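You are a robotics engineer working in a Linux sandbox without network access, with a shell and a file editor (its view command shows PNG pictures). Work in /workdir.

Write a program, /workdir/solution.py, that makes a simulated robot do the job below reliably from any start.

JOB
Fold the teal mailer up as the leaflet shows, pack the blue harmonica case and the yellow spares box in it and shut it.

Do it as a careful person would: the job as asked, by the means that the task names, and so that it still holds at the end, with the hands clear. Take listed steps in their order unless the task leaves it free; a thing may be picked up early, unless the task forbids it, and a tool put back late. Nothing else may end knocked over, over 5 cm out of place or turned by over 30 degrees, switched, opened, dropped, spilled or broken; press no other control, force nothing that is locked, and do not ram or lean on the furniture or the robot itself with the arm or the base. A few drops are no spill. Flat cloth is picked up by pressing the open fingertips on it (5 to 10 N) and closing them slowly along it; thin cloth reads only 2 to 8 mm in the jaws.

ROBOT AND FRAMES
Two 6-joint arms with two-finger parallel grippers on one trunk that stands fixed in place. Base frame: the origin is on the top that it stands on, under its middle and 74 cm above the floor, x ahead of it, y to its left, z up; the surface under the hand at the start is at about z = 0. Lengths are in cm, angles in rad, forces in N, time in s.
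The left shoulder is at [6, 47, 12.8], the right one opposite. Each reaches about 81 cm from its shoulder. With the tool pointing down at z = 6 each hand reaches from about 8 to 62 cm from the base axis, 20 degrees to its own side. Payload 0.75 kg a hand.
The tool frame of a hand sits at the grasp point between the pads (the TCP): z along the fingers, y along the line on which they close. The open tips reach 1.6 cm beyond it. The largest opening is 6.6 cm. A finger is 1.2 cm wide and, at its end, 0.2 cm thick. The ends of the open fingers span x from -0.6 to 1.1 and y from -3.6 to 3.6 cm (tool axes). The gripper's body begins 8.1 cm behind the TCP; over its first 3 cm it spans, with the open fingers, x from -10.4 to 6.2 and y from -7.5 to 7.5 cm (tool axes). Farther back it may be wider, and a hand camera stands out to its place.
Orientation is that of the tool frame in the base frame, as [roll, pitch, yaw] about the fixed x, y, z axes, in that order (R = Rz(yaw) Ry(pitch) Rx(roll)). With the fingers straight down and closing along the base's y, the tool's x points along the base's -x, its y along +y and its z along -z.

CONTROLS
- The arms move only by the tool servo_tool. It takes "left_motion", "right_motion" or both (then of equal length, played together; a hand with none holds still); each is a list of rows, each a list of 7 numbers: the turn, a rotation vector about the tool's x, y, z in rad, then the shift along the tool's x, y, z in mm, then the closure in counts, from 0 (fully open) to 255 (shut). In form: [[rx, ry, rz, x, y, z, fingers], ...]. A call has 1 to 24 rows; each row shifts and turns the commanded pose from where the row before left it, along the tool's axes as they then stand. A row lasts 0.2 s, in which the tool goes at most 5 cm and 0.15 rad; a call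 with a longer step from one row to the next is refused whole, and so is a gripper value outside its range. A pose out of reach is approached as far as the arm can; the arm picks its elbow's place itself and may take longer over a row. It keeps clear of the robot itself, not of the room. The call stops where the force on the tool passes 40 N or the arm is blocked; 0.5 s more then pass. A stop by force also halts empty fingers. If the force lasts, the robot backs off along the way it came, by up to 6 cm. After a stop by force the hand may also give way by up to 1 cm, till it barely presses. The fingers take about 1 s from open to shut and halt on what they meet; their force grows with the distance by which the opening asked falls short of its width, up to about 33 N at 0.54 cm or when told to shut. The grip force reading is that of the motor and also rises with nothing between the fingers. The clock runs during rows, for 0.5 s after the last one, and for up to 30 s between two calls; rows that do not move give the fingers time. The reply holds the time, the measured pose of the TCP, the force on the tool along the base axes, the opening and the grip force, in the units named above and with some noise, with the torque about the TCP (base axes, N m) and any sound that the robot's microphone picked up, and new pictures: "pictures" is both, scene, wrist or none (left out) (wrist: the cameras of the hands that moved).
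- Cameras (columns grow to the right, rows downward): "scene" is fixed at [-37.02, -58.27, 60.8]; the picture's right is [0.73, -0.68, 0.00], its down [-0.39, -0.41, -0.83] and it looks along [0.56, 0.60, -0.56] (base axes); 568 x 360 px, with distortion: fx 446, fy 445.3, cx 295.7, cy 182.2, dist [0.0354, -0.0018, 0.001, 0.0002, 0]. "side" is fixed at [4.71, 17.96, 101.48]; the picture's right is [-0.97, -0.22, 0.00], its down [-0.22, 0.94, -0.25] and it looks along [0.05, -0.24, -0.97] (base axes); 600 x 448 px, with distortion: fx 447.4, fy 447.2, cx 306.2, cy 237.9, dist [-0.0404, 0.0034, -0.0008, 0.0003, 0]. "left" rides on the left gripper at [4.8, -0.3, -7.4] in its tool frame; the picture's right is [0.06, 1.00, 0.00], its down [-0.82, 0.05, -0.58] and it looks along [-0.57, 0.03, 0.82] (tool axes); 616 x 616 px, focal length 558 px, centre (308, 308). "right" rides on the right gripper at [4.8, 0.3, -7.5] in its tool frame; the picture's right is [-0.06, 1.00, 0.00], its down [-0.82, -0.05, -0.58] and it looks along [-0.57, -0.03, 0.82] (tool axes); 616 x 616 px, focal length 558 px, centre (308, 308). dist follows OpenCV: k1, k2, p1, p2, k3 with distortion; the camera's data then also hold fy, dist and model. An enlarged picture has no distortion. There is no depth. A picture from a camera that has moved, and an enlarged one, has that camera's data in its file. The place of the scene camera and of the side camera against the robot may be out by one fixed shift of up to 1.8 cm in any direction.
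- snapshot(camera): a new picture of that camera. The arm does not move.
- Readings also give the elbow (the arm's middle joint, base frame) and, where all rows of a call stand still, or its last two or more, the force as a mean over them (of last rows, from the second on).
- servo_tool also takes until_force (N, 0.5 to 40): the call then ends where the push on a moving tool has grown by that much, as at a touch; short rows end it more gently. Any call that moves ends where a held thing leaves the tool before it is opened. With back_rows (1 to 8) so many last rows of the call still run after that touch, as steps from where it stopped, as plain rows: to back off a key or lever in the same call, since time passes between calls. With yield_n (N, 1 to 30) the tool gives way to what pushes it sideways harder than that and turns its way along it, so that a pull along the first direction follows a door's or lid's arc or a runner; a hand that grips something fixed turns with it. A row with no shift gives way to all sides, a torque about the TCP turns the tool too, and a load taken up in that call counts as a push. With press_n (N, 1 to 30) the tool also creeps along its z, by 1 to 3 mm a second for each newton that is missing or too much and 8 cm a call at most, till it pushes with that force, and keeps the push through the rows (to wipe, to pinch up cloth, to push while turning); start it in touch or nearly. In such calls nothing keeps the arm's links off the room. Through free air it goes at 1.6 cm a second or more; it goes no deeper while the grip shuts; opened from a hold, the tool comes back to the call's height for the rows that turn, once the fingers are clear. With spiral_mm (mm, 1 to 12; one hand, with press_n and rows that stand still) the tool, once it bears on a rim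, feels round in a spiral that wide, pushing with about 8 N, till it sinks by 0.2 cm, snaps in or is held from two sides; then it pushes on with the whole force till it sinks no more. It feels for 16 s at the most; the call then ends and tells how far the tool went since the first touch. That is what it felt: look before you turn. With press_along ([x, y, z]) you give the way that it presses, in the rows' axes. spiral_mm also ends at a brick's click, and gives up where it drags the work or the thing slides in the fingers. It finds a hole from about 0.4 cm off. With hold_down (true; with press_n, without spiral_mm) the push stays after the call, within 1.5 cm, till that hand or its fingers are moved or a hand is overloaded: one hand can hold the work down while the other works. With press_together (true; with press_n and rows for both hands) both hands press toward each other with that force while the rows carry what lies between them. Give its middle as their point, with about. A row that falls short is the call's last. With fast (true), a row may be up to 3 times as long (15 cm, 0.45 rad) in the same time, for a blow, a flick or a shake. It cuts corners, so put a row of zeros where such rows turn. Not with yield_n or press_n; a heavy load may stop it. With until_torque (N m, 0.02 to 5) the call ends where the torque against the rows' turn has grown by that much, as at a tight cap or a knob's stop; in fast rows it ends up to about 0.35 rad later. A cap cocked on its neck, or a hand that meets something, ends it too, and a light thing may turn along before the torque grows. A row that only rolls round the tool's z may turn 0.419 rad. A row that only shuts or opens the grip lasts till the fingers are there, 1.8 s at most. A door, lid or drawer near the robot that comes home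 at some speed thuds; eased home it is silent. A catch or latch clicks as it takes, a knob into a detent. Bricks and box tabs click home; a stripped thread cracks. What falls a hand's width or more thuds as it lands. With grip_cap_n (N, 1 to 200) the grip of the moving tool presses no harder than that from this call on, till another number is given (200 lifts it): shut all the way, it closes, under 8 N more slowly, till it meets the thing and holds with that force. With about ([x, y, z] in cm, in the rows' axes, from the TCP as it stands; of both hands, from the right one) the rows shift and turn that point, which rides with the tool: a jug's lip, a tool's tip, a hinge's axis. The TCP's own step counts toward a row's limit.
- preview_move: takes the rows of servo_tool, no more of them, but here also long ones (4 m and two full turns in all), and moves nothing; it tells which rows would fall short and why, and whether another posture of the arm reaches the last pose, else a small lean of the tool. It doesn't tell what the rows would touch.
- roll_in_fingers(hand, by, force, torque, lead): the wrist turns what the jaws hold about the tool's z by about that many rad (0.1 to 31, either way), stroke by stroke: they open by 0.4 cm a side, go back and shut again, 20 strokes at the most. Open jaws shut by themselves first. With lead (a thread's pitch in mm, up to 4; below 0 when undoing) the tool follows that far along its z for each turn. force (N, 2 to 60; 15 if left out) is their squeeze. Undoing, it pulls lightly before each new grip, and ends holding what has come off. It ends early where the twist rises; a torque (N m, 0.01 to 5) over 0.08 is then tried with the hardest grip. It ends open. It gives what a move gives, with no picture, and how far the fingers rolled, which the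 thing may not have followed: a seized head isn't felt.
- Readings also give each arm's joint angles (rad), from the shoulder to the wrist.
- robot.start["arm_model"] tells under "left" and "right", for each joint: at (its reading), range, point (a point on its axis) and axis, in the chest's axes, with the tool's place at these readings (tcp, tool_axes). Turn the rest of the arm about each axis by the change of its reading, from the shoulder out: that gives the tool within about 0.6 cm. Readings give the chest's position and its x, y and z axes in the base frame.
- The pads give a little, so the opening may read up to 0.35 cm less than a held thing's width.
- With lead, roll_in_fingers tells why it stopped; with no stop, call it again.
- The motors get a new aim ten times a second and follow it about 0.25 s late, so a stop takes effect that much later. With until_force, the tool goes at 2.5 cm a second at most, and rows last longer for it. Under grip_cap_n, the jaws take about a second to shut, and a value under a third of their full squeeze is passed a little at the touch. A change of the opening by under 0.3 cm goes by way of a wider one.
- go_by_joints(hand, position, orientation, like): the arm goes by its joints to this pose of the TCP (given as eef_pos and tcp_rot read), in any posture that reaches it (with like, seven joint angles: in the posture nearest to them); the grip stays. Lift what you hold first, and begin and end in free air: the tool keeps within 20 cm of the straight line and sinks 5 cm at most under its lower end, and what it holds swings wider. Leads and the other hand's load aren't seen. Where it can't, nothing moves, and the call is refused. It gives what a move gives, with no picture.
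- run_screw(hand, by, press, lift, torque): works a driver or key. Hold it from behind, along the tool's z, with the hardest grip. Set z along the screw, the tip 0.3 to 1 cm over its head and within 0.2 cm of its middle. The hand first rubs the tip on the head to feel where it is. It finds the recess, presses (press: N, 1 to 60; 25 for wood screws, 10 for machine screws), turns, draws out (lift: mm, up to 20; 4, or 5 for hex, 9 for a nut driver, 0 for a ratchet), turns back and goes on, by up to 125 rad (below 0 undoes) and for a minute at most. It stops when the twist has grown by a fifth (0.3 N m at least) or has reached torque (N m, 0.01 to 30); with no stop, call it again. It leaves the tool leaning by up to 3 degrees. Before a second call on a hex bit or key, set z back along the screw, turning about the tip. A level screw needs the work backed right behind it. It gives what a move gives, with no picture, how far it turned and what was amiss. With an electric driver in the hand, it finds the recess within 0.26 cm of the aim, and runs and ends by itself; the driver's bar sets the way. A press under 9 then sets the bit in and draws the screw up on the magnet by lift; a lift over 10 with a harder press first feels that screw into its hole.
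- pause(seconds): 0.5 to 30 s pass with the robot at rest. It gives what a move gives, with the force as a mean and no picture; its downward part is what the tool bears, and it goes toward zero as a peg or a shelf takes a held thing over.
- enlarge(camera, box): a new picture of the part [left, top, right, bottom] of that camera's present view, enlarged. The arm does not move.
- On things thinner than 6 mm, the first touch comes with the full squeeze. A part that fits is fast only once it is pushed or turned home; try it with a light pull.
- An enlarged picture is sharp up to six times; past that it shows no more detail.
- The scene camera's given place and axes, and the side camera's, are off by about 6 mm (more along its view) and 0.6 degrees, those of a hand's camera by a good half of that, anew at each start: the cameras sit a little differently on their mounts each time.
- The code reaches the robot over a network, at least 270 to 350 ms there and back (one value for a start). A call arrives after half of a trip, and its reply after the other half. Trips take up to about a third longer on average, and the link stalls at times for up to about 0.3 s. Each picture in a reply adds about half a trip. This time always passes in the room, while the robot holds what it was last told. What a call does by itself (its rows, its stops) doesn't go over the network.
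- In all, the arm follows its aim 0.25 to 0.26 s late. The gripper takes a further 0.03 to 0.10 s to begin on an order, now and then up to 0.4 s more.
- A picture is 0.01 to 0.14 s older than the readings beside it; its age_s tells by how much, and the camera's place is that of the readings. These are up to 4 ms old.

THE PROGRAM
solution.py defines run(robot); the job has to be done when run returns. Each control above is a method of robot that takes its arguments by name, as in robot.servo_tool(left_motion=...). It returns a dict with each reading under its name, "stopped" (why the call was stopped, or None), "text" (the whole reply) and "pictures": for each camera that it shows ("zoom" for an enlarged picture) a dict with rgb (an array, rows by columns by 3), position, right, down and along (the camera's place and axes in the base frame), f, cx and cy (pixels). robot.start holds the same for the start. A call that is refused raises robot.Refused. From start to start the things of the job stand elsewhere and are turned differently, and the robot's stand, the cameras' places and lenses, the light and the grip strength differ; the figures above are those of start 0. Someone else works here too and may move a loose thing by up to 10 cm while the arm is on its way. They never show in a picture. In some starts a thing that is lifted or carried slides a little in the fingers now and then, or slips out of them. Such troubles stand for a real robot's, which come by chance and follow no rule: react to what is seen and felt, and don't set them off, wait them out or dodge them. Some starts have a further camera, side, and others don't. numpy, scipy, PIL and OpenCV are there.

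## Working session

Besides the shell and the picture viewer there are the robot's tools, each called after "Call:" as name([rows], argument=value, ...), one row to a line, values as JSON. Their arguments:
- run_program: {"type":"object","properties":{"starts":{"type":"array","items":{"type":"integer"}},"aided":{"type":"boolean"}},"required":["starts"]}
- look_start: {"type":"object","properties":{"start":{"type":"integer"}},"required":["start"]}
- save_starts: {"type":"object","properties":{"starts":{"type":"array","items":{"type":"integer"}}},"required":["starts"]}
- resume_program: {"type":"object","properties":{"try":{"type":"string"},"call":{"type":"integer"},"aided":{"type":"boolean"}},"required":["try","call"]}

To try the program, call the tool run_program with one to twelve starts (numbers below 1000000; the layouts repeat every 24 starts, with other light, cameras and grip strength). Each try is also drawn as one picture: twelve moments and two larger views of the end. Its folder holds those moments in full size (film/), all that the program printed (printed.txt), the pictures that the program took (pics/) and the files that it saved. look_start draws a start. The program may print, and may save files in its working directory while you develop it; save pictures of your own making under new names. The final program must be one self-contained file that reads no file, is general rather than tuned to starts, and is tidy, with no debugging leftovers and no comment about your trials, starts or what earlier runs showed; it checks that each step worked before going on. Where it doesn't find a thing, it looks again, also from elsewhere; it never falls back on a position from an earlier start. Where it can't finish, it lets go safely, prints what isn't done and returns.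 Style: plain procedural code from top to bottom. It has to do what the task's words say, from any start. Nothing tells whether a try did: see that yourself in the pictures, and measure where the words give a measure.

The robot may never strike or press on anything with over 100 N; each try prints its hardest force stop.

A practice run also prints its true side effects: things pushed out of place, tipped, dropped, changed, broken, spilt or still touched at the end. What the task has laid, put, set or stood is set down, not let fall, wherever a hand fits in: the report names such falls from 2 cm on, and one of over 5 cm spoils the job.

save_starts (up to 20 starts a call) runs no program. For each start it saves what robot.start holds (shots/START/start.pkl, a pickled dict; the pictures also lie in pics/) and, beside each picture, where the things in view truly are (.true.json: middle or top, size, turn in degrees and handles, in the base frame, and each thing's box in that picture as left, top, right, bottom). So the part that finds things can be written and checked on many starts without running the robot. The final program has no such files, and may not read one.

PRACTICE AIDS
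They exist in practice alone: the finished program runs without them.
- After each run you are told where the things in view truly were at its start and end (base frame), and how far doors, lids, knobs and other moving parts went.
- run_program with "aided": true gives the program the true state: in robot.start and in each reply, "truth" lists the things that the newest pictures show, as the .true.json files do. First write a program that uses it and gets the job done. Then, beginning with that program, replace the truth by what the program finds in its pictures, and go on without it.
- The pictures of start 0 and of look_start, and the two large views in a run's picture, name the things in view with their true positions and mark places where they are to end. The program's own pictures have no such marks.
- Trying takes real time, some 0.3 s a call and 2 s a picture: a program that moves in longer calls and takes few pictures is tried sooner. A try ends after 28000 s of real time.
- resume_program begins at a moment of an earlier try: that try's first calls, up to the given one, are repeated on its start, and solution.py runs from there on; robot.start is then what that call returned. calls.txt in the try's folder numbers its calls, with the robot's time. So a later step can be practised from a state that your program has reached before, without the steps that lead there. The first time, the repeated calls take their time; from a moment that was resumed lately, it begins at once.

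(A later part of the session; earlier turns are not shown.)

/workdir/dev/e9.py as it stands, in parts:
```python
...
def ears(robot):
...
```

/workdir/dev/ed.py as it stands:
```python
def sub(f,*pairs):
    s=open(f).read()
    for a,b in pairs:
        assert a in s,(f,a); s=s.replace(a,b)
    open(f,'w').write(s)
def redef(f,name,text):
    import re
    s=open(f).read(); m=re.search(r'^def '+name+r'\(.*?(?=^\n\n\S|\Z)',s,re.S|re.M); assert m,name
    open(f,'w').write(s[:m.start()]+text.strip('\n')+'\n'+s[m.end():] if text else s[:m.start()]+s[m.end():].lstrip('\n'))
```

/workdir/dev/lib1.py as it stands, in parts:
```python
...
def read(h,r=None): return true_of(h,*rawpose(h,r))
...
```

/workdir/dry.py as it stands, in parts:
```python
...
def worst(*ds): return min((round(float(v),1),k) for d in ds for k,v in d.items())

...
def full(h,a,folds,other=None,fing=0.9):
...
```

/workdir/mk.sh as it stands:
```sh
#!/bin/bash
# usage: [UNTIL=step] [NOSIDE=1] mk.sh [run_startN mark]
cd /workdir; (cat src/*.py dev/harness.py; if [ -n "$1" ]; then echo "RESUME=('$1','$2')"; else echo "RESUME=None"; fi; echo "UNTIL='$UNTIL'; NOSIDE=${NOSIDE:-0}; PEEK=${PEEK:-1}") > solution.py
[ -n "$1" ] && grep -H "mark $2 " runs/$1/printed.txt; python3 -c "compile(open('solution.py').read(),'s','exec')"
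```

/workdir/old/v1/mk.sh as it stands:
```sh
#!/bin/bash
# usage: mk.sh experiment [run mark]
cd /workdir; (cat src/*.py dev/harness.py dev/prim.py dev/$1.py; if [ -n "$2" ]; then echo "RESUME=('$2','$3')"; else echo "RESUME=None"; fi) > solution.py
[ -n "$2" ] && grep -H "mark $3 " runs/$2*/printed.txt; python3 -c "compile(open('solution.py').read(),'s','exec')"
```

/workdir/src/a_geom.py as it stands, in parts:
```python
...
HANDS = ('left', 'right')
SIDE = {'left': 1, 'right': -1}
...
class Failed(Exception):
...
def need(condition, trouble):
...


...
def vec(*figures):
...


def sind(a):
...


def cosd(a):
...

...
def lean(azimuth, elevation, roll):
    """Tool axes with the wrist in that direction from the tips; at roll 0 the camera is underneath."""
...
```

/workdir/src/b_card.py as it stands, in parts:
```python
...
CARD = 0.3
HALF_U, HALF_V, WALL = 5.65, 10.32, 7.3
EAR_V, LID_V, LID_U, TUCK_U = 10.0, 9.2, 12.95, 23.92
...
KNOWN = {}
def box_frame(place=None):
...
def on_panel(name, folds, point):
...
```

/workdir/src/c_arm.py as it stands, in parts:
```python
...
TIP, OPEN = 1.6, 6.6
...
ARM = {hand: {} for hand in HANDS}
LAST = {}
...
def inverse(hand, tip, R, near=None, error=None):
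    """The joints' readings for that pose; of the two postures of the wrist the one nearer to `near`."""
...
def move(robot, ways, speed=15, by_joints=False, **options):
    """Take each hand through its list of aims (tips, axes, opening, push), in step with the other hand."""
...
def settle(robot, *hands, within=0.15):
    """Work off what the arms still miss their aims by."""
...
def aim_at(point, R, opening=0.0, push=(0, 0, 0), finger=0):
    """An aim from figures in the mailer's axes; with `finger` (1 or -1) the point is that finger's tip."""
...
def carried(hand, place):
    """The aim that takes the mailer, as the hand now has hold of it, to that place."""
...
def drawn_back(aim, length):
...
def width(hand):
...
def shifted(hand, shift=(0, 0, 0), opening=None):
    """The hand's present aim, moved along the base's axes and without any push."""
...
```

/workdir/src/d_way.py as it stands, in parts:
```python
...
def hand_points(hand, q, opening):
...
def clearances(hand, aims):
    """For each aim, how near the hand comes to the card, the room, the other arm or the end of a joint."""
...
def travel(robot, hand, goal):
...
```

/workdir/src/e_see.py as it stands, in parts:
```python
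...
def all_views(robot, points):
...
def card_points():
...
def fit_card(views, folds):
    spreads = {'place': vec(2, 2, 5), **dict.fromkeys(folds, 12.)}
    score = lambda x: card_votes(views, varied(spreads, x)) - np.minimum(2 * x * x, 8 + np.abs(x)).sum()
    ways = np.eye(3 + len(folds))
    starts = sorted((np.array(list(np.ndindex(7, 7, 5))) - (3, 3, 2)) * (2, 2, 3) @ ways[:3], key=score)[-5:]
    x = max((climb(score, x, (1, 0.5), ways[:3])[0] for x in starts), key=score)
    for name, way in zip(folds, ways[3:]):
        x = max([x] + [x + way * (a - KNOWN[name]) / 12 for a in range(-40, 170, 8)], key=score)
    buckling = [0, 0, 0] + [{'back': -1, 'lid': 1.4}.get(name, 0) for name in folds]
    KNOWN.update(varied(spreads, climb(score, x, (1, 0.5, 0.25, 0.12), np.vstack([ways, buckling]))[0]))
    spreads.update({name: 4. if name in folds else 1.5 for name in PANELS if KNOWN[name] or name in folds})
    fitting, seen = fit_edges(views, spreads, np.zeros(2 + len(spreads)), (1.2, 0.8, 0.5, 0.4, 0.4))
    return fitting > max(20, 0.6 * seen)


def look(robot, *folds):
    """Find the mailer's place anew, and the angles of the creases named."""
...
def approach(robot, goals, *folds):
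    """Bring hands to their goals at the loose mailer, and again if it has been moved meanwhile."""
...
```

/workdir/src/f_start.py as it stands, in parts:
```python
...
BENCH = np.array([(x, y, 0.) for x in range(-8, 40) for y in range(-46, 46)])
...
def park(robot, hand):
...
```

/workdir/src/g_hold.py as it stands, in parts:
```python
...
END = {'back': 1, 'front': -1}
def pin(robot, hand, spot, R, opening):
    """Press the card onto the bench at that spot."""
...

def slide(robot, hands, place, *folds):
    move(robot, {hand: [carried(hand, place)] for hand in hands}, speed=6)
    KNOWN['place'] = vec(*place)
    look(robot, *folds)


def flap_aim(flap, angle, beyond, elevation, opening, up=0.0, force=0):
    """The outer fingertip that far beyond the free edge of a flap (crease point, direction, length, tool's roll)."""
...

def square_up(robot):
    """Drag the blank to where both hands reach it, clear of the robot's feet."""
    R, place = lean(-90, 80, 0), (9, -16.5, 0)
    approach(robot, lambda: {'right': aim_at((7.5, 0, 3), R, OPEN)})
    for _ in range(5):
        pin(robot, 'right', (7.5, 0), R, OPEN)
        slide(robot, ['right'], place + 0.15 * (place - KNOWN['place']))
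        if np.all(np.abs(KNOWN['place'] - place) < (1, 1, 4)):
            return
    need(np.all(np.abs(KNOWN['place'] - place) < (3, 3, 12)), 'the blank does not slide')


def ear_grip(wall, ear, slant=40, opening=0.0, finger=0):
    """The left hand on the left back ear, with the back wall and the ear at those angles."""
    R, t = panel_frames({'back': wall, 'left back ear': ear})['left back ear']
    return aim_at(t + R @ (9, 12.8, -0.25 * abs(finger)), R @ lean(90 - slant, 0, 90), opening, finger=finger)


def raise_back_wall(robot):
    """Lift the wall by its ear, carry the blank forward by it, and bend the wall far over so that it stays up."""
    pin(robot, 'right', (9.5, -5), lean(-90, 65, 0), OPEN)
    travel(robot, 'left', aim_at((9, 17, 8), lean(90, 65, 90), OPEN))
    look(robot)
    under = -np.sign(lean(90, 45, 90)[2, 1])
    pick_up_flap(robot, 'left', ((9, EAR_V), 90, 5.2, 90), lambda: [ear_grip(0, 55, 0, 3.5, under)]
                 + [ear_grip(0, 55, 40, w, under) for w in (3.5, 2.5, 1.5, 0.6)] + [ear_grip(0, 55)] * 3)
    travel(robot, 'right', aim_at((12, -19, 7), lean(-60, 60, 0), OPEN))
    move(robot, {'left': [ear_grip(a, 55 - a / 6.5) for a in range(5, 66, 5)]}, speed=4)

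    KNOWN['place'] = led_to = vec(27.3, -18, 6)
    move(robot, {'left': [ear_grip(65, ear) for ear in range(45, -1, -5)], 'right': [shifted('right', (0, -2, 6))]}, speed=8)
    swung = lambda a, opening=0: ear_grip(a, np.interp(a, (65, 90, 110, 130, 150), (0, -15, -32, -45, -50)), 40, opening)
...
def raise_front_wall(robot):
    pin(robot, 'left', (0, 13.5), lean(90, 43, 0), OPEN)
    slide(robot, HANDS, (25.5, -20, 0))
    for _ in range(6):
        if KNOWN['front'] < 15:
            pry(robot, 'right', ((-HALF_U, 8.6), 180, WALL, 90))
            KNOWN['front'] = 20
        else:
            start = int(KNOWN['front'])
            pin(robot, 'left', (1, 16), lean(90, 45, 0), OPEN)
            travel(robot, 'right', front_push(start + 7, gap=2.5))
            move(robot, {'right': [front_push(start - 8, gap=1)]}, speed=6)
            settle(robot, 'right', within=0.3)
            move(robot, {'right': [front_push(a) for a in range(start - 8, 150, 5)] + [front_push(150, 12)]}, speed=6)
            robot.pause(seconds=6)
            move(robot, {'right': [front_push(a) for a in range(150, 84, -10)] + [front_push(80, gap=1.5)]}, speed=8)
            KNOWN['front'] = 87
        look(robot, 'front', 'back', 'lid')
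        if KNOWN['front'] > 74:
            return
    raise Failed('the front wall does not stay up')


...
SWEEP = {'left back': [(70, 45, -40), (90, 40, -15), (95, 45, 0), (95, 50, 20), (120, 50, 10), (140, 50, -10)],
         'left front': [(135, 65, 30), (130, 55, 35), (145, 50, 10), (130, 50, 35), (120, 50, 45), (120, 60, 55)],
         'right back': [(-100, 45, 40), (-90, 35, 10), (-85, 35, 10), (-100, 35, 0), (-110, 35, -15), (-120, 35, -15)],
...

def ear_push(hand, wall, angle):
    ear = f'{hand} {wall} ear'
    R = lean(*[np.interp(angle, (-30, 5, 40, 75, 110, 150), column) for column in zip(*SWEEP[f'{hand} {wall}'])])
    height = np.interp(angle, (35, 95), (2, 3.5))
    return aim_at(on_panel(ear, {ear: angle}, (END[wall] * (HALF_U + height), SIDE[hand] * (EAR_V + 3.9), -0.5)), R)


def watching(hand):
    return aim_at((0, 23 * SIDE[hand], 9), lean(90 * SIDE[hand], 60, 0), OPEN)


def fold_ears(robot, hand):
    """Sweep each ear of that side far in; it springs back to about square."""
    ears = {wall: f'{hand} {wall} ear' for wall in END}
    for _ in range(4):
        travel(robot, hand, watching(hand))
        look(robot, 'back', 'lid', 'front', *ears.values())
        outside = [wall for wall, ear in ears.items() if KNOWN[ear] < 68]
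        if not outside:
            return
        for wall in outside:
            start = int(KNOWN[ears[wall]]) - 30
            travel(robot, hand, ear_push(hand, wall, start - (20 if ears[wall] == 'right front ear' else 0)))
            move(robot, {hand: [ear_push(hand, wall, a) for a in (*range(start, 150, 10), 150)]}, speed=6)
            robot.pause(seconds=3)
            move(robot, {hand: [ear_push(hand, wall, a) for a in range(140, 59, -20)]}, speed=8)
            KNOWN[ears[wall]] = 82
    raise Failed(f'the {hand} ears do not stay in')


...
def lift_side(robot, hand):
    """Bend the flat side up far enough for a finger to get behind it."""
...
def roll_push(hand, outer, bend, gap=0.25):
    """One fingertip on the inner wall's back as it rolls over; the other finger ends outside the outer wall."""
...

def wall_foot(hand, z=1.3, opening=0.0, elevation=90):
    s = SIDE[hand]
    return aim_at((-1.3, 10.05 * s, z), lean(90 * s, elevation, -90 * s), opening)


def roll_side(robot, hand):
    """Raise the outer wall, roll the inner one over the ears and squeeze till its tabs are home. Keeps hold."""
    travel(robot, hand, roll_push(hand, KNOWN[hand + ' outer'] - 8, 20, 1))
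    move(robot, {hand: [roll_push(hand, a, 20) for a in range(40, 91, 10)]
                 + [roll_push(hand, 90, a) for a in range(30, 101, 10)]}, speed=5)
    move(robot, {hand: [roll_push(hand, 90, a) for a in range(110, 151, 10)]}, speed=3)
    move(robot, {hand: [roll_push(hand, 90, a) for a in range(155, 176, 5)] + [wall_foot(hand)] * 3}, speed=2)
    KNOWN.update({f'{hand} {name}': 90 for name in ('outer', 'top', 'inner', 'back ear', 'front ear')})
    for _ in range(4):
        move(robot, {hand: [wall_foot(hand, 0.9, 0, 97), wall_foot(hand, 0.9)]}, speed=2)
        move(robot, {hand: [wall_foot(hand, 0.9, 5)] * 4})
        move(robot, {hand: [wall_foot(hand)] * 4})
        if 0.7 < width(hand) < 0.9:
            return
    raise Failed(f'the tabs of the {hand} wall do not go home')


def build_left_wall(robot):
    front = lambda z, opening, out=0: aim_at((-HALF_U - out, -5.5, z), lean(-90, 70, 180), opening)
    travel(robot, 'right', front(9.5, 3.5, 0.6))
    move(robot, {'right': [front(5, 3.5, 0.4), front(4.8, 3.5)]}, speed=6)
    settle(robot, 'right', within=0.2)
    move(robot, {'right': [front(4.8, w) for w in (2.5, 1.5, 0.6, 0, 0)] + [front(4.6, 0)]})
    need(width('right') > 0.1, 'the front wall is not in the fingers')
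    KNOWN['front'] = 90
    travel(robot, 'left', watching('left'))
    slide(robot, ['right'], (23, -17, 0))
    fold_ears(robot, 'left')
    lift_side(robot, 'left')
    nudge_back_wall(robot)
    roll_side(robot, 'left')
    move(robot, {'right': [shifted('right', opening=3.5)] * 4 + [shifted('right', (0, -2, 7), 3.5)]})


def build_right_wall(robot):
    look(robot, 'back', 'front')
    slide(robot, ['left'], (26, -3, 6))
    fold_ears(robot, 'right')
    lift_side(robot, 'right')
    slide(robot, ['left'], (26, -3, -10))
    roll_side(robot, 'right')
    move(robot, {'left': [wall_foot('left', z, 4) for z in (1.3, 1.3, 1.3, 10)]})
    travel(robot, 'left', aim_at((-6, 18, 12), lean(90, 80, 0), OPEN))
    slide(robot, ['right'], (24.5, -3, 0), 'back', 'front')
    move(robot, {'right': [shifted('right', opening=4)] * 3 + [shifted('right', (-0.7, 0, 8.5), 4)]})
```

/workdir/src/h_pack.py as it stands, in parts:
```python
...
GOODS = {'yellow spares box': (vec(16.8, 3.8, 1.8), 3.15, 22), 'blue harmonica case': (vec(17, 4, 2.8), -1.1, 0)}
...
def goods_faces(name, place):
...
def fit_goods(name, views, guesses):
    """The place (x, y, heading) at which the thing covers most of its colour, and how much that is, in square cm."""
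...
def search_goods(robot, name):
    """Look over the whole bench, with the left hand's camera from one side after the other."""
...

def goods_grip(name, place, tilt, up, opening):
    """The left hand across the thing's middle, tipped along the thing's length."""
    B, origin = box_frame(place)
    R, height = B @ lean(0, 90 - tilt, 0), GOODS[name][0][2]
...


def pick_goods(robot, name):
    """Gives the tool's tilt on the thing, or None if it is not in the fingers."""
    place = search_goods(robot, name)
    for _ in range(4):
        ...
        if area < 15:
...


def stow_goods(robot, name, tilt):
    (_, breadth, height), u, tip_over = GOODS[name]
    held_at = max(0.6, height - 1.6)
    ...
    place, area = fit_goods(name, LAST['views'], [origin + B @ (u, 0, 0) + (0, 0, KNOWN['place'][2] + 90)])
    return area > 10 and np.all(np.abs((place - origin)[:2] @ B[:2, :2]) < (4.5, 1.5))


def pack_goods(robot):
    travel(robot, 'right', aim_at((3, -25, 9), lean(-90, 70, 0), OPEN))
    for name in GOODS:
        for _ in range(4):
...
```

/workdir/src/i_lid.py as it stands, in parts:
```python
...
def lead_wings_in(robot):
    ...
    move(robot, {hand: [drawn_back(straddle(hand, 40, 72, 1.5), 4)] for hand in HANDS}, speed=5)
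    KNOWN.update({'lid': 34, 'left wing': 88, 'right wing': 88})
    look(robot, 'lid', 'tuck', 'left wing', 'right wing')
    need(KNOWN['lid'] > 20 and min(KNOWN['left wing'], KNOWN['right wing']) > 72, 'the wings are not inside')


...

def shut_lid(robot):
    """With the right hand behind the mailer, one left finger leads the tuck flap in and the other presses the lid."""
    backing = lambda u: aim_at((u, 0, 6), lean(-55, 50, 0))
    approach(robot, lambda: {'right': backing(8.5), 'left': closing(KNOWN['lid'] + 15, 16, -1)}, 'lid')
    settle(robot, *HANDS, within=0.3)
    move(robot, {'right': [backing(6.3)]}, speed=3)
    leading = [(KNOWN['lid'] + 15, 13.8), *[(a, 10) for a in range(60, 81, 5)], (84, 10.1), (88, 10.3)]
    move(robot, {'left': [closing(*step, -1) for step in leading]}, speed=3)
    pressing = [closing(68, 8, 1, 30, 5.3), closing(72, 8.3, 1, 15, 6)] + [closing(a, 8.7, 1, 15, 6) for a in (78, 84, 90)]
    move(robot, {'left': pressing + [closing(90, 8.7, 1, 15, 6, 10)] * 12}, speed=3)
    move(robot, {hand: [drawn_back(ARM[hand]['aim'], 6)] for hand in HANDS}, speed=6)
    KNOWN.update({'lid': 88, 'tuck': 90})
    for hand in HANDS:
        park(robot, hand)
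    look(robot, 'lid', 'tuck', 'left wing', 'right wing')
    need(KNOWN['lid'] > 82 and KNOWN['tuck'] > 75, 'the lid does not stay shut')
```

```bash
cd /workdir && cat > /tmp/s.py <<'E'
exec(open('dev/ed.py').read())
g='src/g_hold.py'
redef(g,'square_up','''
def square_up(robot):
    """Drag the blank by its middle to where both hands reach it, and turn it straight between them."""
    place, leans = vec(9, -17.5, 0), {'left': lean(80, 55, 0), 'right': lean(-80, 80, 0)}
    approach(robot, lambda: {'right': aim_at((7.5, 0, 3), leans['right'])})
    for _ in range(8):
        heading = KNOWN['place'][2]
        centred = place + (7.5 - 7.5 * cosd(heading), -7.5 * sind(heading) - min(abs(heading) / 10, 2), heading)
        if np.all(np.abs(KNOWN['place'] - place) < (1, 1, 4)):
            break
        if abs(heading) < 4 or np.linalg.norm(centred - KNOWN['place']) > 3:
            goal, spots = centred, {'right': (7.5, 0)}
        else:
            goal, spots = place, {'right': (9, -8), 'left': (9, 8)}
        for hand, spot in spots.items():
            pin(robot, hand, spot, leans[hand], 0)
        slide(robot, spots, goal + 0.15 * (goal - KNOWN['place']))
        move(robot, {hand: [shifted(hand), shifted(hand, (0, 0, 2))] for hand in spots}, speed=4)
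    need(np.all(np.abs(KNOWN['place'] - place) < (3, 3, 12)), 'the blank does not slide')
''')
redef(g,'slide','''
def slide(robot, hands, place, *folds):
    stations = np.linspace(KNOWN['place'], place, 4)[1:]
    move(robot, {hand: [carried(hand, station) for station in stations] for hand in hands}, speed=6)
    KNOWN['place'] = vec(*place)
    look(robot, *folds)
''')
sub(g,("""    pin(robot, 'right', (9.5, -5), lean(-90, 65, 0), OPEN)
    travel(robot, 'left', aim_at((9, 17, 8), lean(90, 65, 90), OPEN))
""","""    travel(robot, 'left', aim_at((9, 17, 8), lean(90, 65, 90), OPEN))
    pin(robot, 'right', (9.5, -5), lean(-90, 65, 0), OPEN)
"""),
("""            KNOWN['front'] = 87
""","""            KNOWN.update({'front': 87, 'left front ear': -12, 'right front ear': -12})
"""),
("[(135, 65, 30), (130, 55, 35), (145, 50, 10), (130, 50, 35), (120, 50, 45), (120, 60, 55)]","[(85, 47, -15), (82, 42, -5), (82, 40, 15), (82, 40, 10), (85, 35, 20), (85, 32, 30)]"),
("def ear_push(hand, wall, angle):","def ear_push(hand, wall, angle, aside=0):"),
("""    return aim_at(on_panel(ear, {ear: angle}, (END[wall] * (HALF_U + height), SIDE[hand] * (EAR_V + 3.9), -0.5)), R)
""","""    point = on_panel(ear, {ear: angle}, (END[wall] * (HALF_U + height), SIDE[hand] * (EAR_V + 3.9), -0.5))
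    return aim_at(point + (0, SIDE[hand] * aside, aside / 4), R)
"""),
("""            start = int(KNOWN[ears[wall]]) - 30
            travel(robot, hand, ear_push(hand, wall, start - (20 if ears[wall] == 'right front ear' else 0)))
""","""            start = int(KNOWN[ears[wall]]) - 25
            travel(robot, hand, ear_push(hand, wall, start, 3.5))
"""),
("""def wall_foot(hand, z=1.3, opening=0.0, elevation=90):
    s = SIDE[hand]
    return aim_at((-1.3, 10.05 * s, z), lean(90 * s, elevation, -90 * s), opening)
""","""def wall_foot(hand, z=1.3, opening=0.0, elevation=90, force=0):
    s = SIDE[hand]
    return aim_at((-1.3, 10.05 * s, z), lean(90 * s, elevation, -90 * s), opening, (0, 0, -force))


def pinch_wall_foot(robot, hand):
    travel(robot, hand, wall_foot(hand, 9.5, 5))
    move(robot, {hand: [wall_foot(hand, 1.5, 5)]}, speed=8)
    settle(robot, hand, within=0.25)
    move(robot, {hand: [wall_foot(hand, 1.4)] * 5})
"""))
redef(g,'roll_side','''
def roll_side(robot, hand):
    """Raise the outer wall, roll the inner one over the ears, squeeze its tabs into the slots and press them home."""
    s, outer, LAST['heard'] = SIDE[hand], hand + ' outer', ''
    on_top = lambda z, force=0: aim_at((-2, 9.8 * s, z), lean(90 * s, 85, -45 * s), 0, (0, 0, -force))
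    for _ in range(4):
        if KNOWN[outer] < 78:
            travel(robot, hand, roll_push(hand, min(KNOWN[outer] - 8, 40), 20, 1))
            move(robot, {hand: [roll_push(hand, a, 20) for a in range(40, 91, 10)]
                         + [roll_push(hand, 90, a) for a in range(30, 101, 10)]}, speed=5)
            move(robot, {hand: [roll_push(hand, 90, a) for a in range(110, 151, 10)]}, speed=3)
            move(robot, {hand: [roll_push(hand, 90, a) for a in range(155, 176, 5)] + [wall_foot(hand)] * 3}, speed=2)
            KNOWN.update({f'{hand} {name}': 90 for name in ('outer', 'top', 'inner', 'back ear', 'front ear')})
        else:
            pinch_wall_foot(robot, hand)
        move(robot, {hand: [wall_foot(hand, 0.9, 0, 97), wall_foot(hand, 0.9)]}, speed=2)
        move(robot, {hand: [wall_foot(hand, z, 5) for z in (1, 1, 1, 1, 9.5)]}, speed=8)
        travel(robot, hand, on_top(9))
        look(robot, outer, 'back')
        move(robot, {hand: [on_top(8.5)]})
        settle(robot, hand, within=0.2)
        move(robot, {hand: [on_top(7.6)] + [on_top(7.6, force) for force in (4, 8, 12, 12, 12, 12)]}, speed=3)
        move(robot, {hand: [on_top(7.6), on_top(9.5)]}, speed=4)
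        if 'click' in LAST['heard']:
            return
    need(KNOWN[outer] > 84, f'the tabs of the {hand} wall do not go home')
''')
sub(g,("""    roll_side(robot, 'left')
""","""    roll_side(robot, 'left')
    pinch_wall_foot(robot, 'left')
    need(0.5 < width('left') < 1.3, 'the left wall is not in the fingers')
    move(robot, {'left': [wall_foot('left', force=5)] * 2})
"""))
redef(g,'build_right_wall','''
def build_right_wall(robot):
    look(robot, 'back', 'front')
    slide(robot, ['left'], (26, -3, 6))
    fold_ears(robot, 'right')
    lift_side(robot, 'right')
    slide(robot, ['left'], (26, -3, -10))
    roll_side(robot, 'right')
    travel(robot, 'right', aim_at((6, -24, 9), lean(-80, 70, 0), OPEN))
    slide(robot, ['left'], (24.5, -3, 0), 'back', 'front')
    move(robot, {'left': [shifted('left', opening=4)] * 3 + [shifted('left', (-0.7, 0, 8.5), 4)]})
''')
sub('src/h_pack.py',("""    travel(robot, 'right', aim_at((3, -25, 9), lean(-90, 70, 0), OPEN))
""",""))
E
python3 - < /tmp/s.py; ./mk.sh; for n in 6 8 22; do python3 dry.py $n square_up | grep -v find_mailer; done; python3 dry.py 9 build_right_wall | grep -E "roll_side|wall_foot|fold_ears|right_wall" | cut -c1-200
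```

```text
views 16
t=84 pin/travel:466  r -elbow -2.63 @4/4
t=85 square_up/pin:796  r -elbow -2.64 @2/3
t=90 square_up/pin:796  arms 2.83 block@2/3
t=93 square_up/slide:802  r -elbow -2.64 @1/9; arms 2.72 block@7/9
t=95 square_up:866  arms 2.83 block@4/4
t=100 square_up/pin:796  arms 2.83 block@2/3
t=102 square_up/slide:802  arms 2.83 block@1/3
t=103 square_up:866  arms 2.83 block@3/4
=== mark square_up at call 39
views 16
t=90 square_up/pin:796  arms 2.83 block@2/3
t=92 square_up/slide:802  arms 2.75 block@3/6
t=93 square_up:866  arms 2.83 block@2/4
t=99 square_up/pin:796  arms 2.83 block@2/3
t=100 square_up/slide:802  arms 2.83 block@2/3
t=102 square_up:866  arms 2.83 block@2/4
=== mark square_up at call 39
t=40 park/travel:466  r base 2.90 body@1/34
views 16
t=92 square_up/pin:796  arms 2.83 block@2/3
t=94 square_up/slide:802  arms 2.78 block@5/6
t=96 square_up:866  arms 2.83 block@2/4
=== mark square_up at call 33
t=212 build_left_wall/fold_ears:977  l card 0.24 block-left wing@18/26; l -jump -0.45 @20/26
t=216 build_left_wall/fold_ears:979  l card 0.49 block-left wing@7/9; l -jump -0.45 @6/9
t=391 fold_ears/travel:466  r -elbow -2.64 @7/8
t=397 build_right_wall/fold_ears:977  r -elbow -2.62 @1/25
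t=434 build_right_wall/slide:802  l card 0.04 cam-lid@2/3
t=440 roll_side/travel:466  r base 1.65 body@26/28; r -elbow -2.66 @28/28
t=447 build_right_wall/roll_side:1046  r -elbow -2.63 @1/26
=== mark build_right_wall at call 215
```

```bash
cd /workdir && cat > /tmp/s.py <<'E'
exec(open('dev/ed.py').read())
sub('src/g_hold.py',("{'right': (9, -8), 'left': (9, 8)}","{'right': (9, -8.5), 'left': (9, 8.5)}"),("'left': lean(80, 55, 0)","'left': lean(80, 52, 0)"))
h='src/h_pack.py'
redef(h,'goods_grip','''
def goods_grip(name, place, tilt, along, up, opening):
    """The left hand across the thing, that far from its middle and tipped along its length."""
    B, origin = box_frame(place)
    R, height = B @ lean(0, 90 - tilt, 0), GOODS[name][0][2]
    return origin + B @ (along, 0, 0.4 + max(0.6, height - 1.6) + up) - 0.35 * R[:, 0], R, opening, np.zeros(3)
''')
redef(h,'pick_goods','''
def pick_goods(robot, name, place):
    """Gives the tool's tilt on the thing, or None if it is not in the fingers.

    A thing too near the arm's own foot is only drawn away from it, by one end."""
    room = lambda grip: min(*clearances('left', [goods_grip(name, *grip, 5, OPEN)]), 2.5) - abs(grip[2]) / 5
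    for _ in range(4):
        place, tilt, along = max([(place + (0, 0, a), *way) for way in ((0, 0), (-12, 0), (12, 0), (-22, -5.5), (22, 5.5))
                                  for a in (0, 180)], key=room)
        travel(robot, 'left', goods_grip(name, place, tilt, along, 5, OPEN))
        before, (place, area) = place, fit_goods(name, all_views(robot, np.vstack(goods_faces(name, place))), [place])
        if area < 15:
            return None
        if np.all(np.abs(place - before) < (1, 1, 8)):
            break
    grip = lambda up, opening: goods_grip(name, place, tilt, along, up, opening)
    move(robot, {'left': [grip(3, 6), grip(0, 6)]}, speed=6)
    settle(robot, 'left', within=0.2)
    move(robot, {'left': [grip(0, 0)] * 4})
    LAST['carrying'] = 1.4 < width('left') < 4.4 and not along
    if LAST['carrying'] and move(robot, {'left': [grip(11, 0)]}, speed=12) and width('left') > 1.4:
        return tilt
    LAST['carrying'] = False
    if along:
        move(robot, {'left': [shifted('left', (0, -4, 0.1))]}, speed=4)
    move(robot, {'left': [shifted('left', opening=5.5)] * 4 + [shifted('left', (0, 0, 5), 5.5)]})
    return None
''')
sub(h,("""def stow_goods(robot, name, tilt):
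""","""def lies_inside(place):
    B, origin = box_frame()
    return np.all(np.abs((place - origin)[:2] @ B[:2, :2]) < (4.5, 2))


def stow_goods(robot, name, tilt):
"""),
("area > 10 and np.all(np.abs((place - origin)[:2] @ B[:2, :2]) < (4.5, 1.5))","area > 10 and lies_inside(place)"))
redef(h,'pack_goods','''
def pack_one(robot, name):
    for _ in range(6):
        place = search_goods(robot, name)
        if lies_inside(place):
            return
        tilt = pick_goods(robot, name, place)
        stowed = tilt is not None and stow_goods(robot, name, tilt)
        LAST['carrying'] = False
        if stowed:
            return
    raise Failed(f'the {name} does not get into the mailer')


def pack_goods(robot):
    for name in GOODS:
        pack_one(robot, name)
''')
i='src/i_lid.py'
sub(i,("KNOWN.update({'lid': 34, 'left wing': 88, 'right wing': 88})","KNOWN.update({'back': 90, 'lid': 25, 'left wing': 86, 'right wing': 86})"),
("KNOWN['lid'] > 20 and","KNOWN['lid'] > 12 and"))
redef(i,'closing','''
def closing(angle, radius, slope, opening, force=0):
    """The left hand astride the lid's front edge, its rear fingertip at that angle and radius round the lid's hinge."""
    y = vec(cosd(slope), 0, sind(slope))
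    z = vec(sind(slope) * cosd(22), -sind(22), -cosd(slope) * cosd(22))
    flip = np.sign(np.cross(y, z)[1])
    R = np.column_stack([flip * np.cross(y, z), flip * y, z])
    point = (HALF_U - radius * sind(angle), 0, WALL + CARD / 2 + radius * cosd(angle))
    return aim_at(point, R, opening, (0, 0, -force), flip)
''')
redef(i,'shut_lid','''
def shut_lid(robot):
    """With the right hand behind the mailer, one left finger leads the tuck flap in and the other presses the lid."""
    backing = lambda u: aim_at((u, 0, 6), lean(-55, 50, 0))
    approach(robot, lambda: {'right': backing(8.5), 'left': closing(5, 14, 0, 6)}, 'lid')
    settle(robot, *HANDS, within=0.3)
    move(robot, {'right': [backing(6.3)]}, speed=3)
    tipping = [(8, 9.7, 0, 6), (22, 9.7, 0, 6), (35, 9.6, 10, 6)]
    leading = [(38, 9, 30, 5.3), (40, 8.3, 38, 5), (49, 7.6, 38, 5), (60, 7.1, 38, 5)]
    pressing = [(68, 8, 30, 5.3), (72, 8.3, 15, 6), *[(a, 8.7, 15, 6) for a in (78, 84, 90)], *[(90, 8.7, 15, 6, 10)] * 8]
    squaring = [(90, 8.7, 15, opening, 10) for opening in (5, 4, 3.3, 2.8, 2.8, 2.8, 2.8, 4.5, 4.5)]
    for stretch in (tipping, leading, pressing, squaring):
        move(robot, {'left': [closing(*step) for step in stretch]}, speed=3)
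    move(robot, {'left': [shifted('left'), drawn_back(ARM['left']['aim'], 6)]}, speed=6)
    move(robot, {'right': [backing(8)]}, speed=6)
    KNOWN.update({'lid': 88, 'tuck': 90})
    for hand in HANDS:
        park(robot, hand)
    look(robot, 'lid', 'tuck', 'left wing', 'right wing')
    need(KNOWN['lid'] > 82 and KNOWN['tuck'] > 75, 'the lid does not stay shut')
''')
e='src/e_see.py'
sub(e,("max(20, 0.6 * seen)","max(20, 0.42 * seen)"))
redef(e,'look','''
def watching(hand):
    return aim_at((0, 23 * SIDE[hand], 9), lean(90 * SIDE[hand], 60, 0), OPEN)


def look(robot, *folds):
    """Find the mailer's place anew, and the angles of the creases named; if need be, with the free hands out of the way."""
    before = dict(KNOWN)
    LAST['views'] = all_views(robot, card_points())
    if fit_card(LAST['views'], folds):
        return
    KNOWN.update(before)
    free = {hand: ARM[hand]['aim'] for hand in HANDS
            if ARM[hand]['aim'][0][2] > 2 and abs(width(hand) - ARM[hand]['aim'][2]) < 0.12}
    for hand in free:
        travel(robot, hand, drawn_back(watching(hand), 5))
    LAST['views'] = all_views(robot, BENCH)
    need(fit_card(LAST['views'], folds), 'the mailer is not to be seen clearly')
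    for hand, aim in free.items():
        travel(robot, hand, aim)
''')
redef('src/g_hold.py','watching','')
E
python3 - < /tmp/s.py; ./mk.sh; python3 dry.py 19 | sed -n '/mark build_right/,$p' | cut -c1-220 | head -40; python3 dry.py 21 | sed -n '/mark build_right/,$p' | cut -c1-220
```

```text
=== mark build_right_wall at call 222
t=548 pack_one/pick_goods:1179  l -elbow -2.56 @5/5
t=550 pack_one/pick_goods:1181  l -elbow -2.56 @1/4
t=559 pack_one/stow_goods:1208  l card 0.39 rail-lid@9/9
t=561 pack_one/stow_goods:1211  l card 0.05 rail-lid@2/3
t=563 pack_one/stow_goods:1213  l card 0.10 rail-lid@1/4
t=565 pack_one/stow_goods:1214  l card 0.71 rail-lid@1/10
t=571 pick_goods/travel:466  l base 1.54 rail@8/8; l -elbow -2.56 @8/8
t=573 pack_one/pick_goods:1179  l -elbow -2.65 @5/5; l base 1.54 rail@1/5
t=575 pack_one/pick_goods:1181  l -elbow -2.65 @1/4; l base 1.54 rail@1/4
t=577 pack_one/pick_goods:1187  l -elbow -2.63 @1/6; l base 2.07 rail@1/6
t=584 pick_goods/travel:466  l base 1.54 rail@8/8; l -elbow -2.56 @8/8
t=586 pack_one/pick_goods:1179  l -elbow -2.65 @5/5; l base 1.54 rail@1/5
t=587 pack_one/pick_goods:1181  l -elbow -2.65 @1/4; l base 1.54 rail@1/4
t=590 pack_one/pick_goods:1187  l -elbow -2.63 @1/6; l base 2.07 rail@1/6
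t=596 pick_goods/travel:466  l base 1.54 rail@8/8; l -elbow -2.56 @8/8
t=598 pack_one/pick_goods:1179  l -elbow -2.65 @5/5; l base 1.54 rail@1/5
t=600 pack_one/pick_goods:1181  l -elbow -2.65 @1/4; l base 1.54 rail@1/4
t=602 pack_one/pick_goods:1187  l -elbow -2.63 @1/6; l base 2.07 rail@1/6
t=609 pick_goods/travel:466  l base 1.54 rail@8/8; l -elbow -2.56 @8/8
t=611 pack_one/pick_goods:1179  l -elbow -2.65 @5/5; l base 1.54 rail@1/5
t=612 pack_one/pick_goods:1181  l -elbow -2.65 @1/4; l base 1.54 rail@1/4
t=614 pack_one/pick_goods:1187  l -elbow -2.63 @1/6; l base 2.07 rail@1/6
t=621 pick_goods/travel:466  l base 1.54 rail@8/8; l -elbow -2.56 @8/8
t=623 pack_one/pick_goods:1179  l -elbow -2.65 @5/5; l base 1.54 rail@1/5
t=625 pack_one/pick_goods:1181  l -elbow -2.65 @1/4; l base 1.54 rail@1/4
t=627 pack_one/pick_goods:1187  l -elbow -2.63 @1/6; l base 2.07 rail@1/6
t=634 pick_goods/travel:466  l base 1.54 rail@8/8; l -elbow -2.56 @8/8
t=635 pack_one/pick_goods:1179  l -elbow -2.65 @5/5; l base 1.54 rail@1/5
t=637 pack_one/pick_goods:1181  l -elbow -2.65 @1/4; l base 1.54 rail@1/4
t=639 pack_one/pick_goods:1187  l -elbow -2.63 @1/6; l base 2.07 rail@1/6
FAILED the blue harmonica case does not get into the mailer
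Traceback (most recent call last):
  File "<string>", line 1478, in run
  File "<string>", line 1236, in pack_goods
  File "<string>", line 1231, in pack_one
Failed: the blue harmonica case does not get into the mailer
=== mark build_right_wall at call 222
t=546 pick_goods/travel:466  l -elbow -2.58 @5/5; l base 2.82 rail@5/5
t=548 pack_one/pick_goods:1179  l -elbow -2.68 @5/5; l base 2.82 rail@1/5
t=550 pack_one/pick_goods:1181  l -elbow -2.68 @1/4; l base 2.82 rail@1/4
t=552 pack_one/pick_goods:1183  l -elbow -2.64 @1/5; l base 2.82 rail@4/5
t=557 pack_one/stow_goods:1205  arms 2.84 block@3/3
t=560 pack_one/stow_goods:1208  l card 0.06 rail-lid@9/9
t=561 pack_one/stow_goods:1211  l card 0.00 rail-lid@1/3
t=563 pack_one/stow_goods:1213  l card 0.01 rail-lid@1/4
t=566 pack_one/stow_goods:1214  l card 0.39 rail-lid@1/10; arms 2.86 block@9/10; l limit 0.09 q5@10/10; l -reach -0.24 @10/10
t=569 pack_one/travel:466  l -jump -0.46 @1/13
t=590 pack_one/stow_goods:1208  l card 0.49 rail-lid@8/8
t=591 pack_one/stow_goods:1211  l card 0.01 rail-lid@3/3
t=593 pack_one/stow_goods:1213  l card 0.01 rail-lid@1/4
t=595 pack_one/stow_goods:1214  l card 0.36 rail-lid@1/8
=== mark pack_goods at call 245
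t=626 crease_lid_flaps/crease:1280  l card 0.30 rail-left wing@20/28
t=630 crease_lid_flaps/crease:1281  l card 0.32 rail-left wing@1/8
=== mark crease_lid_flaps at call 279
t=716 lead_wings_in:1324  r -elbow -2.57 @5/5
=== mark lead_wings_in at call 288
t=725 approach/travel:466  arms 1.15 finger@19/19
t=726 shut_lid/approach:718  arms 1.15 finger@1/1
t=728 shut_lid:1345  arms 0.40 finger@3/4; r card 0.13 rail-lid@4/4
t=732 shut_lid:1351  arms 0.13 finger@5/17
t=735 shut_lid:1351  arms 2.93 finger@1/12; l card 0.03 rail-tuck@10/12
t=740 shut_lid:1351  l card 0.00 rail-tuck@11/20
t=743 shut_lid:1351  l card 0.00 rail-tuck@1/10
t=745 shut_lid:1352  l card 0.01 rail-tuck@1/6
=== mark shut_lid at call 300
```

```bash
cd /workdir && cat > /tmp/s.py <<'E'
exec(open('dev/ed.py').read())
sub('src/g_hold.py',("    travel(robot, 'right', aim_at((6, -24, 9), lean(-80, 70, 0), OPEN))\n","    park(robot, 'right')\n"))
sub('src/h_pack.py',("5, OPEN)]), 2.5) - abs(grip[2]) / 5","5, OPEN)]), 1.8) - abs(grip[2]) / 8"))
from dry import *
KNOWN.update({f'{h} {n}':90 for h in HANDS for n in ('outer','top','inner','back ear','front ear','wing')},back=90,front=85,lid=15,tuck=58,place=V(24.5,-3,0))
steps=[(5,14,0,6),(8, 9.7, 0, 6), (22, 9.7, 0, 6), (35, 9.6, 10, 6),(49, 7.6, 38, 5),(72, 8.3, 15, 6),(90, 8.7, 15, 6)]
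T=cKDTree(np.vstack([hand_points('left',inverse('left',*closing(*s)[:2]),s[3]) for s in steps])); out=[]
for z in (5,6):
 for az in range(-75,-20,10):
  for el in (30,40,50,60):
    for r in range(-180,180,30):
        a=aim_at((6.3,0,z),lean(az,el,r)); d=full('right',a,{},T,0.9); d2=full('right',aim_at((8.5,0,z),lean(az,el,r)),{},T,0.9)
        out.append((worst(d,d2),z,az,el,r,{k:round(v,1) for k,v in d.items() if v<2.5}))
print(*sorted(out,key=lambda o:o[0])[::-1][:14],sep='\n')
print(full('right',aim_at((6.3,0,6),lean(-55,50,0)),{},T,0.9))
E
python3 - < /tmp/s.py | sed 's/np.float64//g'
```

```text
((1.5, 'card'), 6, -45, 40, 30, {'card': 1.5, 'fing': 1.8, 'arms': (1.8)})
((1.2, 'fing'), 6, -65, 30, 90, {'card': 1.5, 'fing': 1.2})
((1.2, 'fing'), 5, -65, 30, 90, {'card': 1.3, 'fing': 1.2})
((1.2, 'card'), 6, -55, 40, 90, {'card': 1.2, 'fing': 1.5, 'arms': (1.6)})
((1.0, 'card'), 6, -55, 30, 30, {'card': 1.0, 'fing': 1.5})
((1.0, 'card'), 5, -55, 40, 90, {'card': 1.0, 'fing': 1.4, 'arms': (1.6)})
((0.9, 'leaf'), 6, -35, 40, 30, {'card': 2.4, 'fing': 2.2, 'arms': (2.1)})
((0.8, 'card'), 5, -45, 40, 30, {'card': 0.8, 'fing': 1.7, 'arms': (1.8)})
((0.8, 'arms'), 5, -25, 50, 30, {'card': 1.4, 'fing': 1.9, 'arms': (0.8)})
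((0.7, 'arms'), 6, -25, 50, 30, {'card': 2.1, 'fing': 2.2, 'arms': (0.7)})
((0.6, 'card'), 6, -55, 40, 30, {'card': 0.6, 'fing': 1.4, 'arms': (1.5)})
((0.6, 'arms'), 6, -35, 50, 60, {'card': 0.7, 'lim': (0.7), 'fing': 1.9, 'arms': (0.6)})
((0.6, 'arms'), 5, -35, 50, 30, {'card': 0.8, 'fing': 1.7, 'arms': (0.6)})
((0.5, 'card'), 6, -75, 30, 90, {'card': 0.5, 'fing': 1.0})
{'table': (8.872139757984542), 'goods': 9, 'mast': (26.884169617128375), 'base': (31.718940299494058), 'leaf': (5.254780092067563), 'card': 0.042530211464026885, 'q5': (10.058192525686351), 'lim': (7.256448198457513), 'elbow': (12.539625047805696), 'reach': (8.999999999998337), 'fing': 1.3321329793885603, 'arms': (-1.3673347032232739)}
```

```bash
cd /workdir && sed -i 's/lean(-55, 50, 0))$/lean(-45, 40, 30))/' src/i_lid.py && grep -n "backing = " src/i_lid.py && ./mk.sh && python3 dry.py 21 | sed -n '/mark build_left/,$p' | cut -c1-220 | tail -22
```

```text
106:    backing = lambda u: aim_at((u, 0, 6), lean(-45, 40, 30))
t=554 pack_one/pick_goods:1179  l -elbow -2.65 @5/5
t=555 pack_one/pick_goods:1181  l -elbow -2.65 @1/4
t=557 pack_one/pick_goods:1183  l -elbow -2.61 @1/5
t=565 pack_one/stow_goods:1208  l card 0.39 rail-lid@9/9
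t=567 pack_one/stow_goods:1211  l card 0.05 rail-lid@2/3
t=568 pack_one/stow_goods:1213  l card 0.10 rail-lid@1/4
t=571 pack_one/stow_goods:1214  l card 0.71 rail-lid@1/10
t=595 pack_one/stow_goods:1208  l card 0.49 rail-lid@8/8
t=597 pack_one/stow_goods:1211  l card 0.01 rail-lid@3/3
t=598 pack_one/stow_goods:1213  l card 0.01 rail-lid@1/4
t=601 pack_one/stow_goods:1214  l card 0.36 rail-lid@1/8
=== mark pack_goods at call 246
t=631 crease_lid_flaps/crease:1280  l card 0.30 rail-left wing@20/28
t=635 crease_lid_flaps/crease:1281  l card 0.32 rail-left wing@1/8
=== mark crease_lid_flaps at call 280
t=721 lead_wings_in:1324  r -elbow -2.57 @5/5
=== mark lead_wings_in at call 289
t=741 shut_lid:1351  l card 0.03 rail-tuck@10/12
t=746 shut_lid:1351  l card 0.00 rail-tuck@11/20
t=749 shut_lid:1351  l card 0.00 rail-tuck@1/10
t=751 shut_lid:1352  l card 0.01 rail-tuck@1/6
=== mark shut_lid at call 301
```

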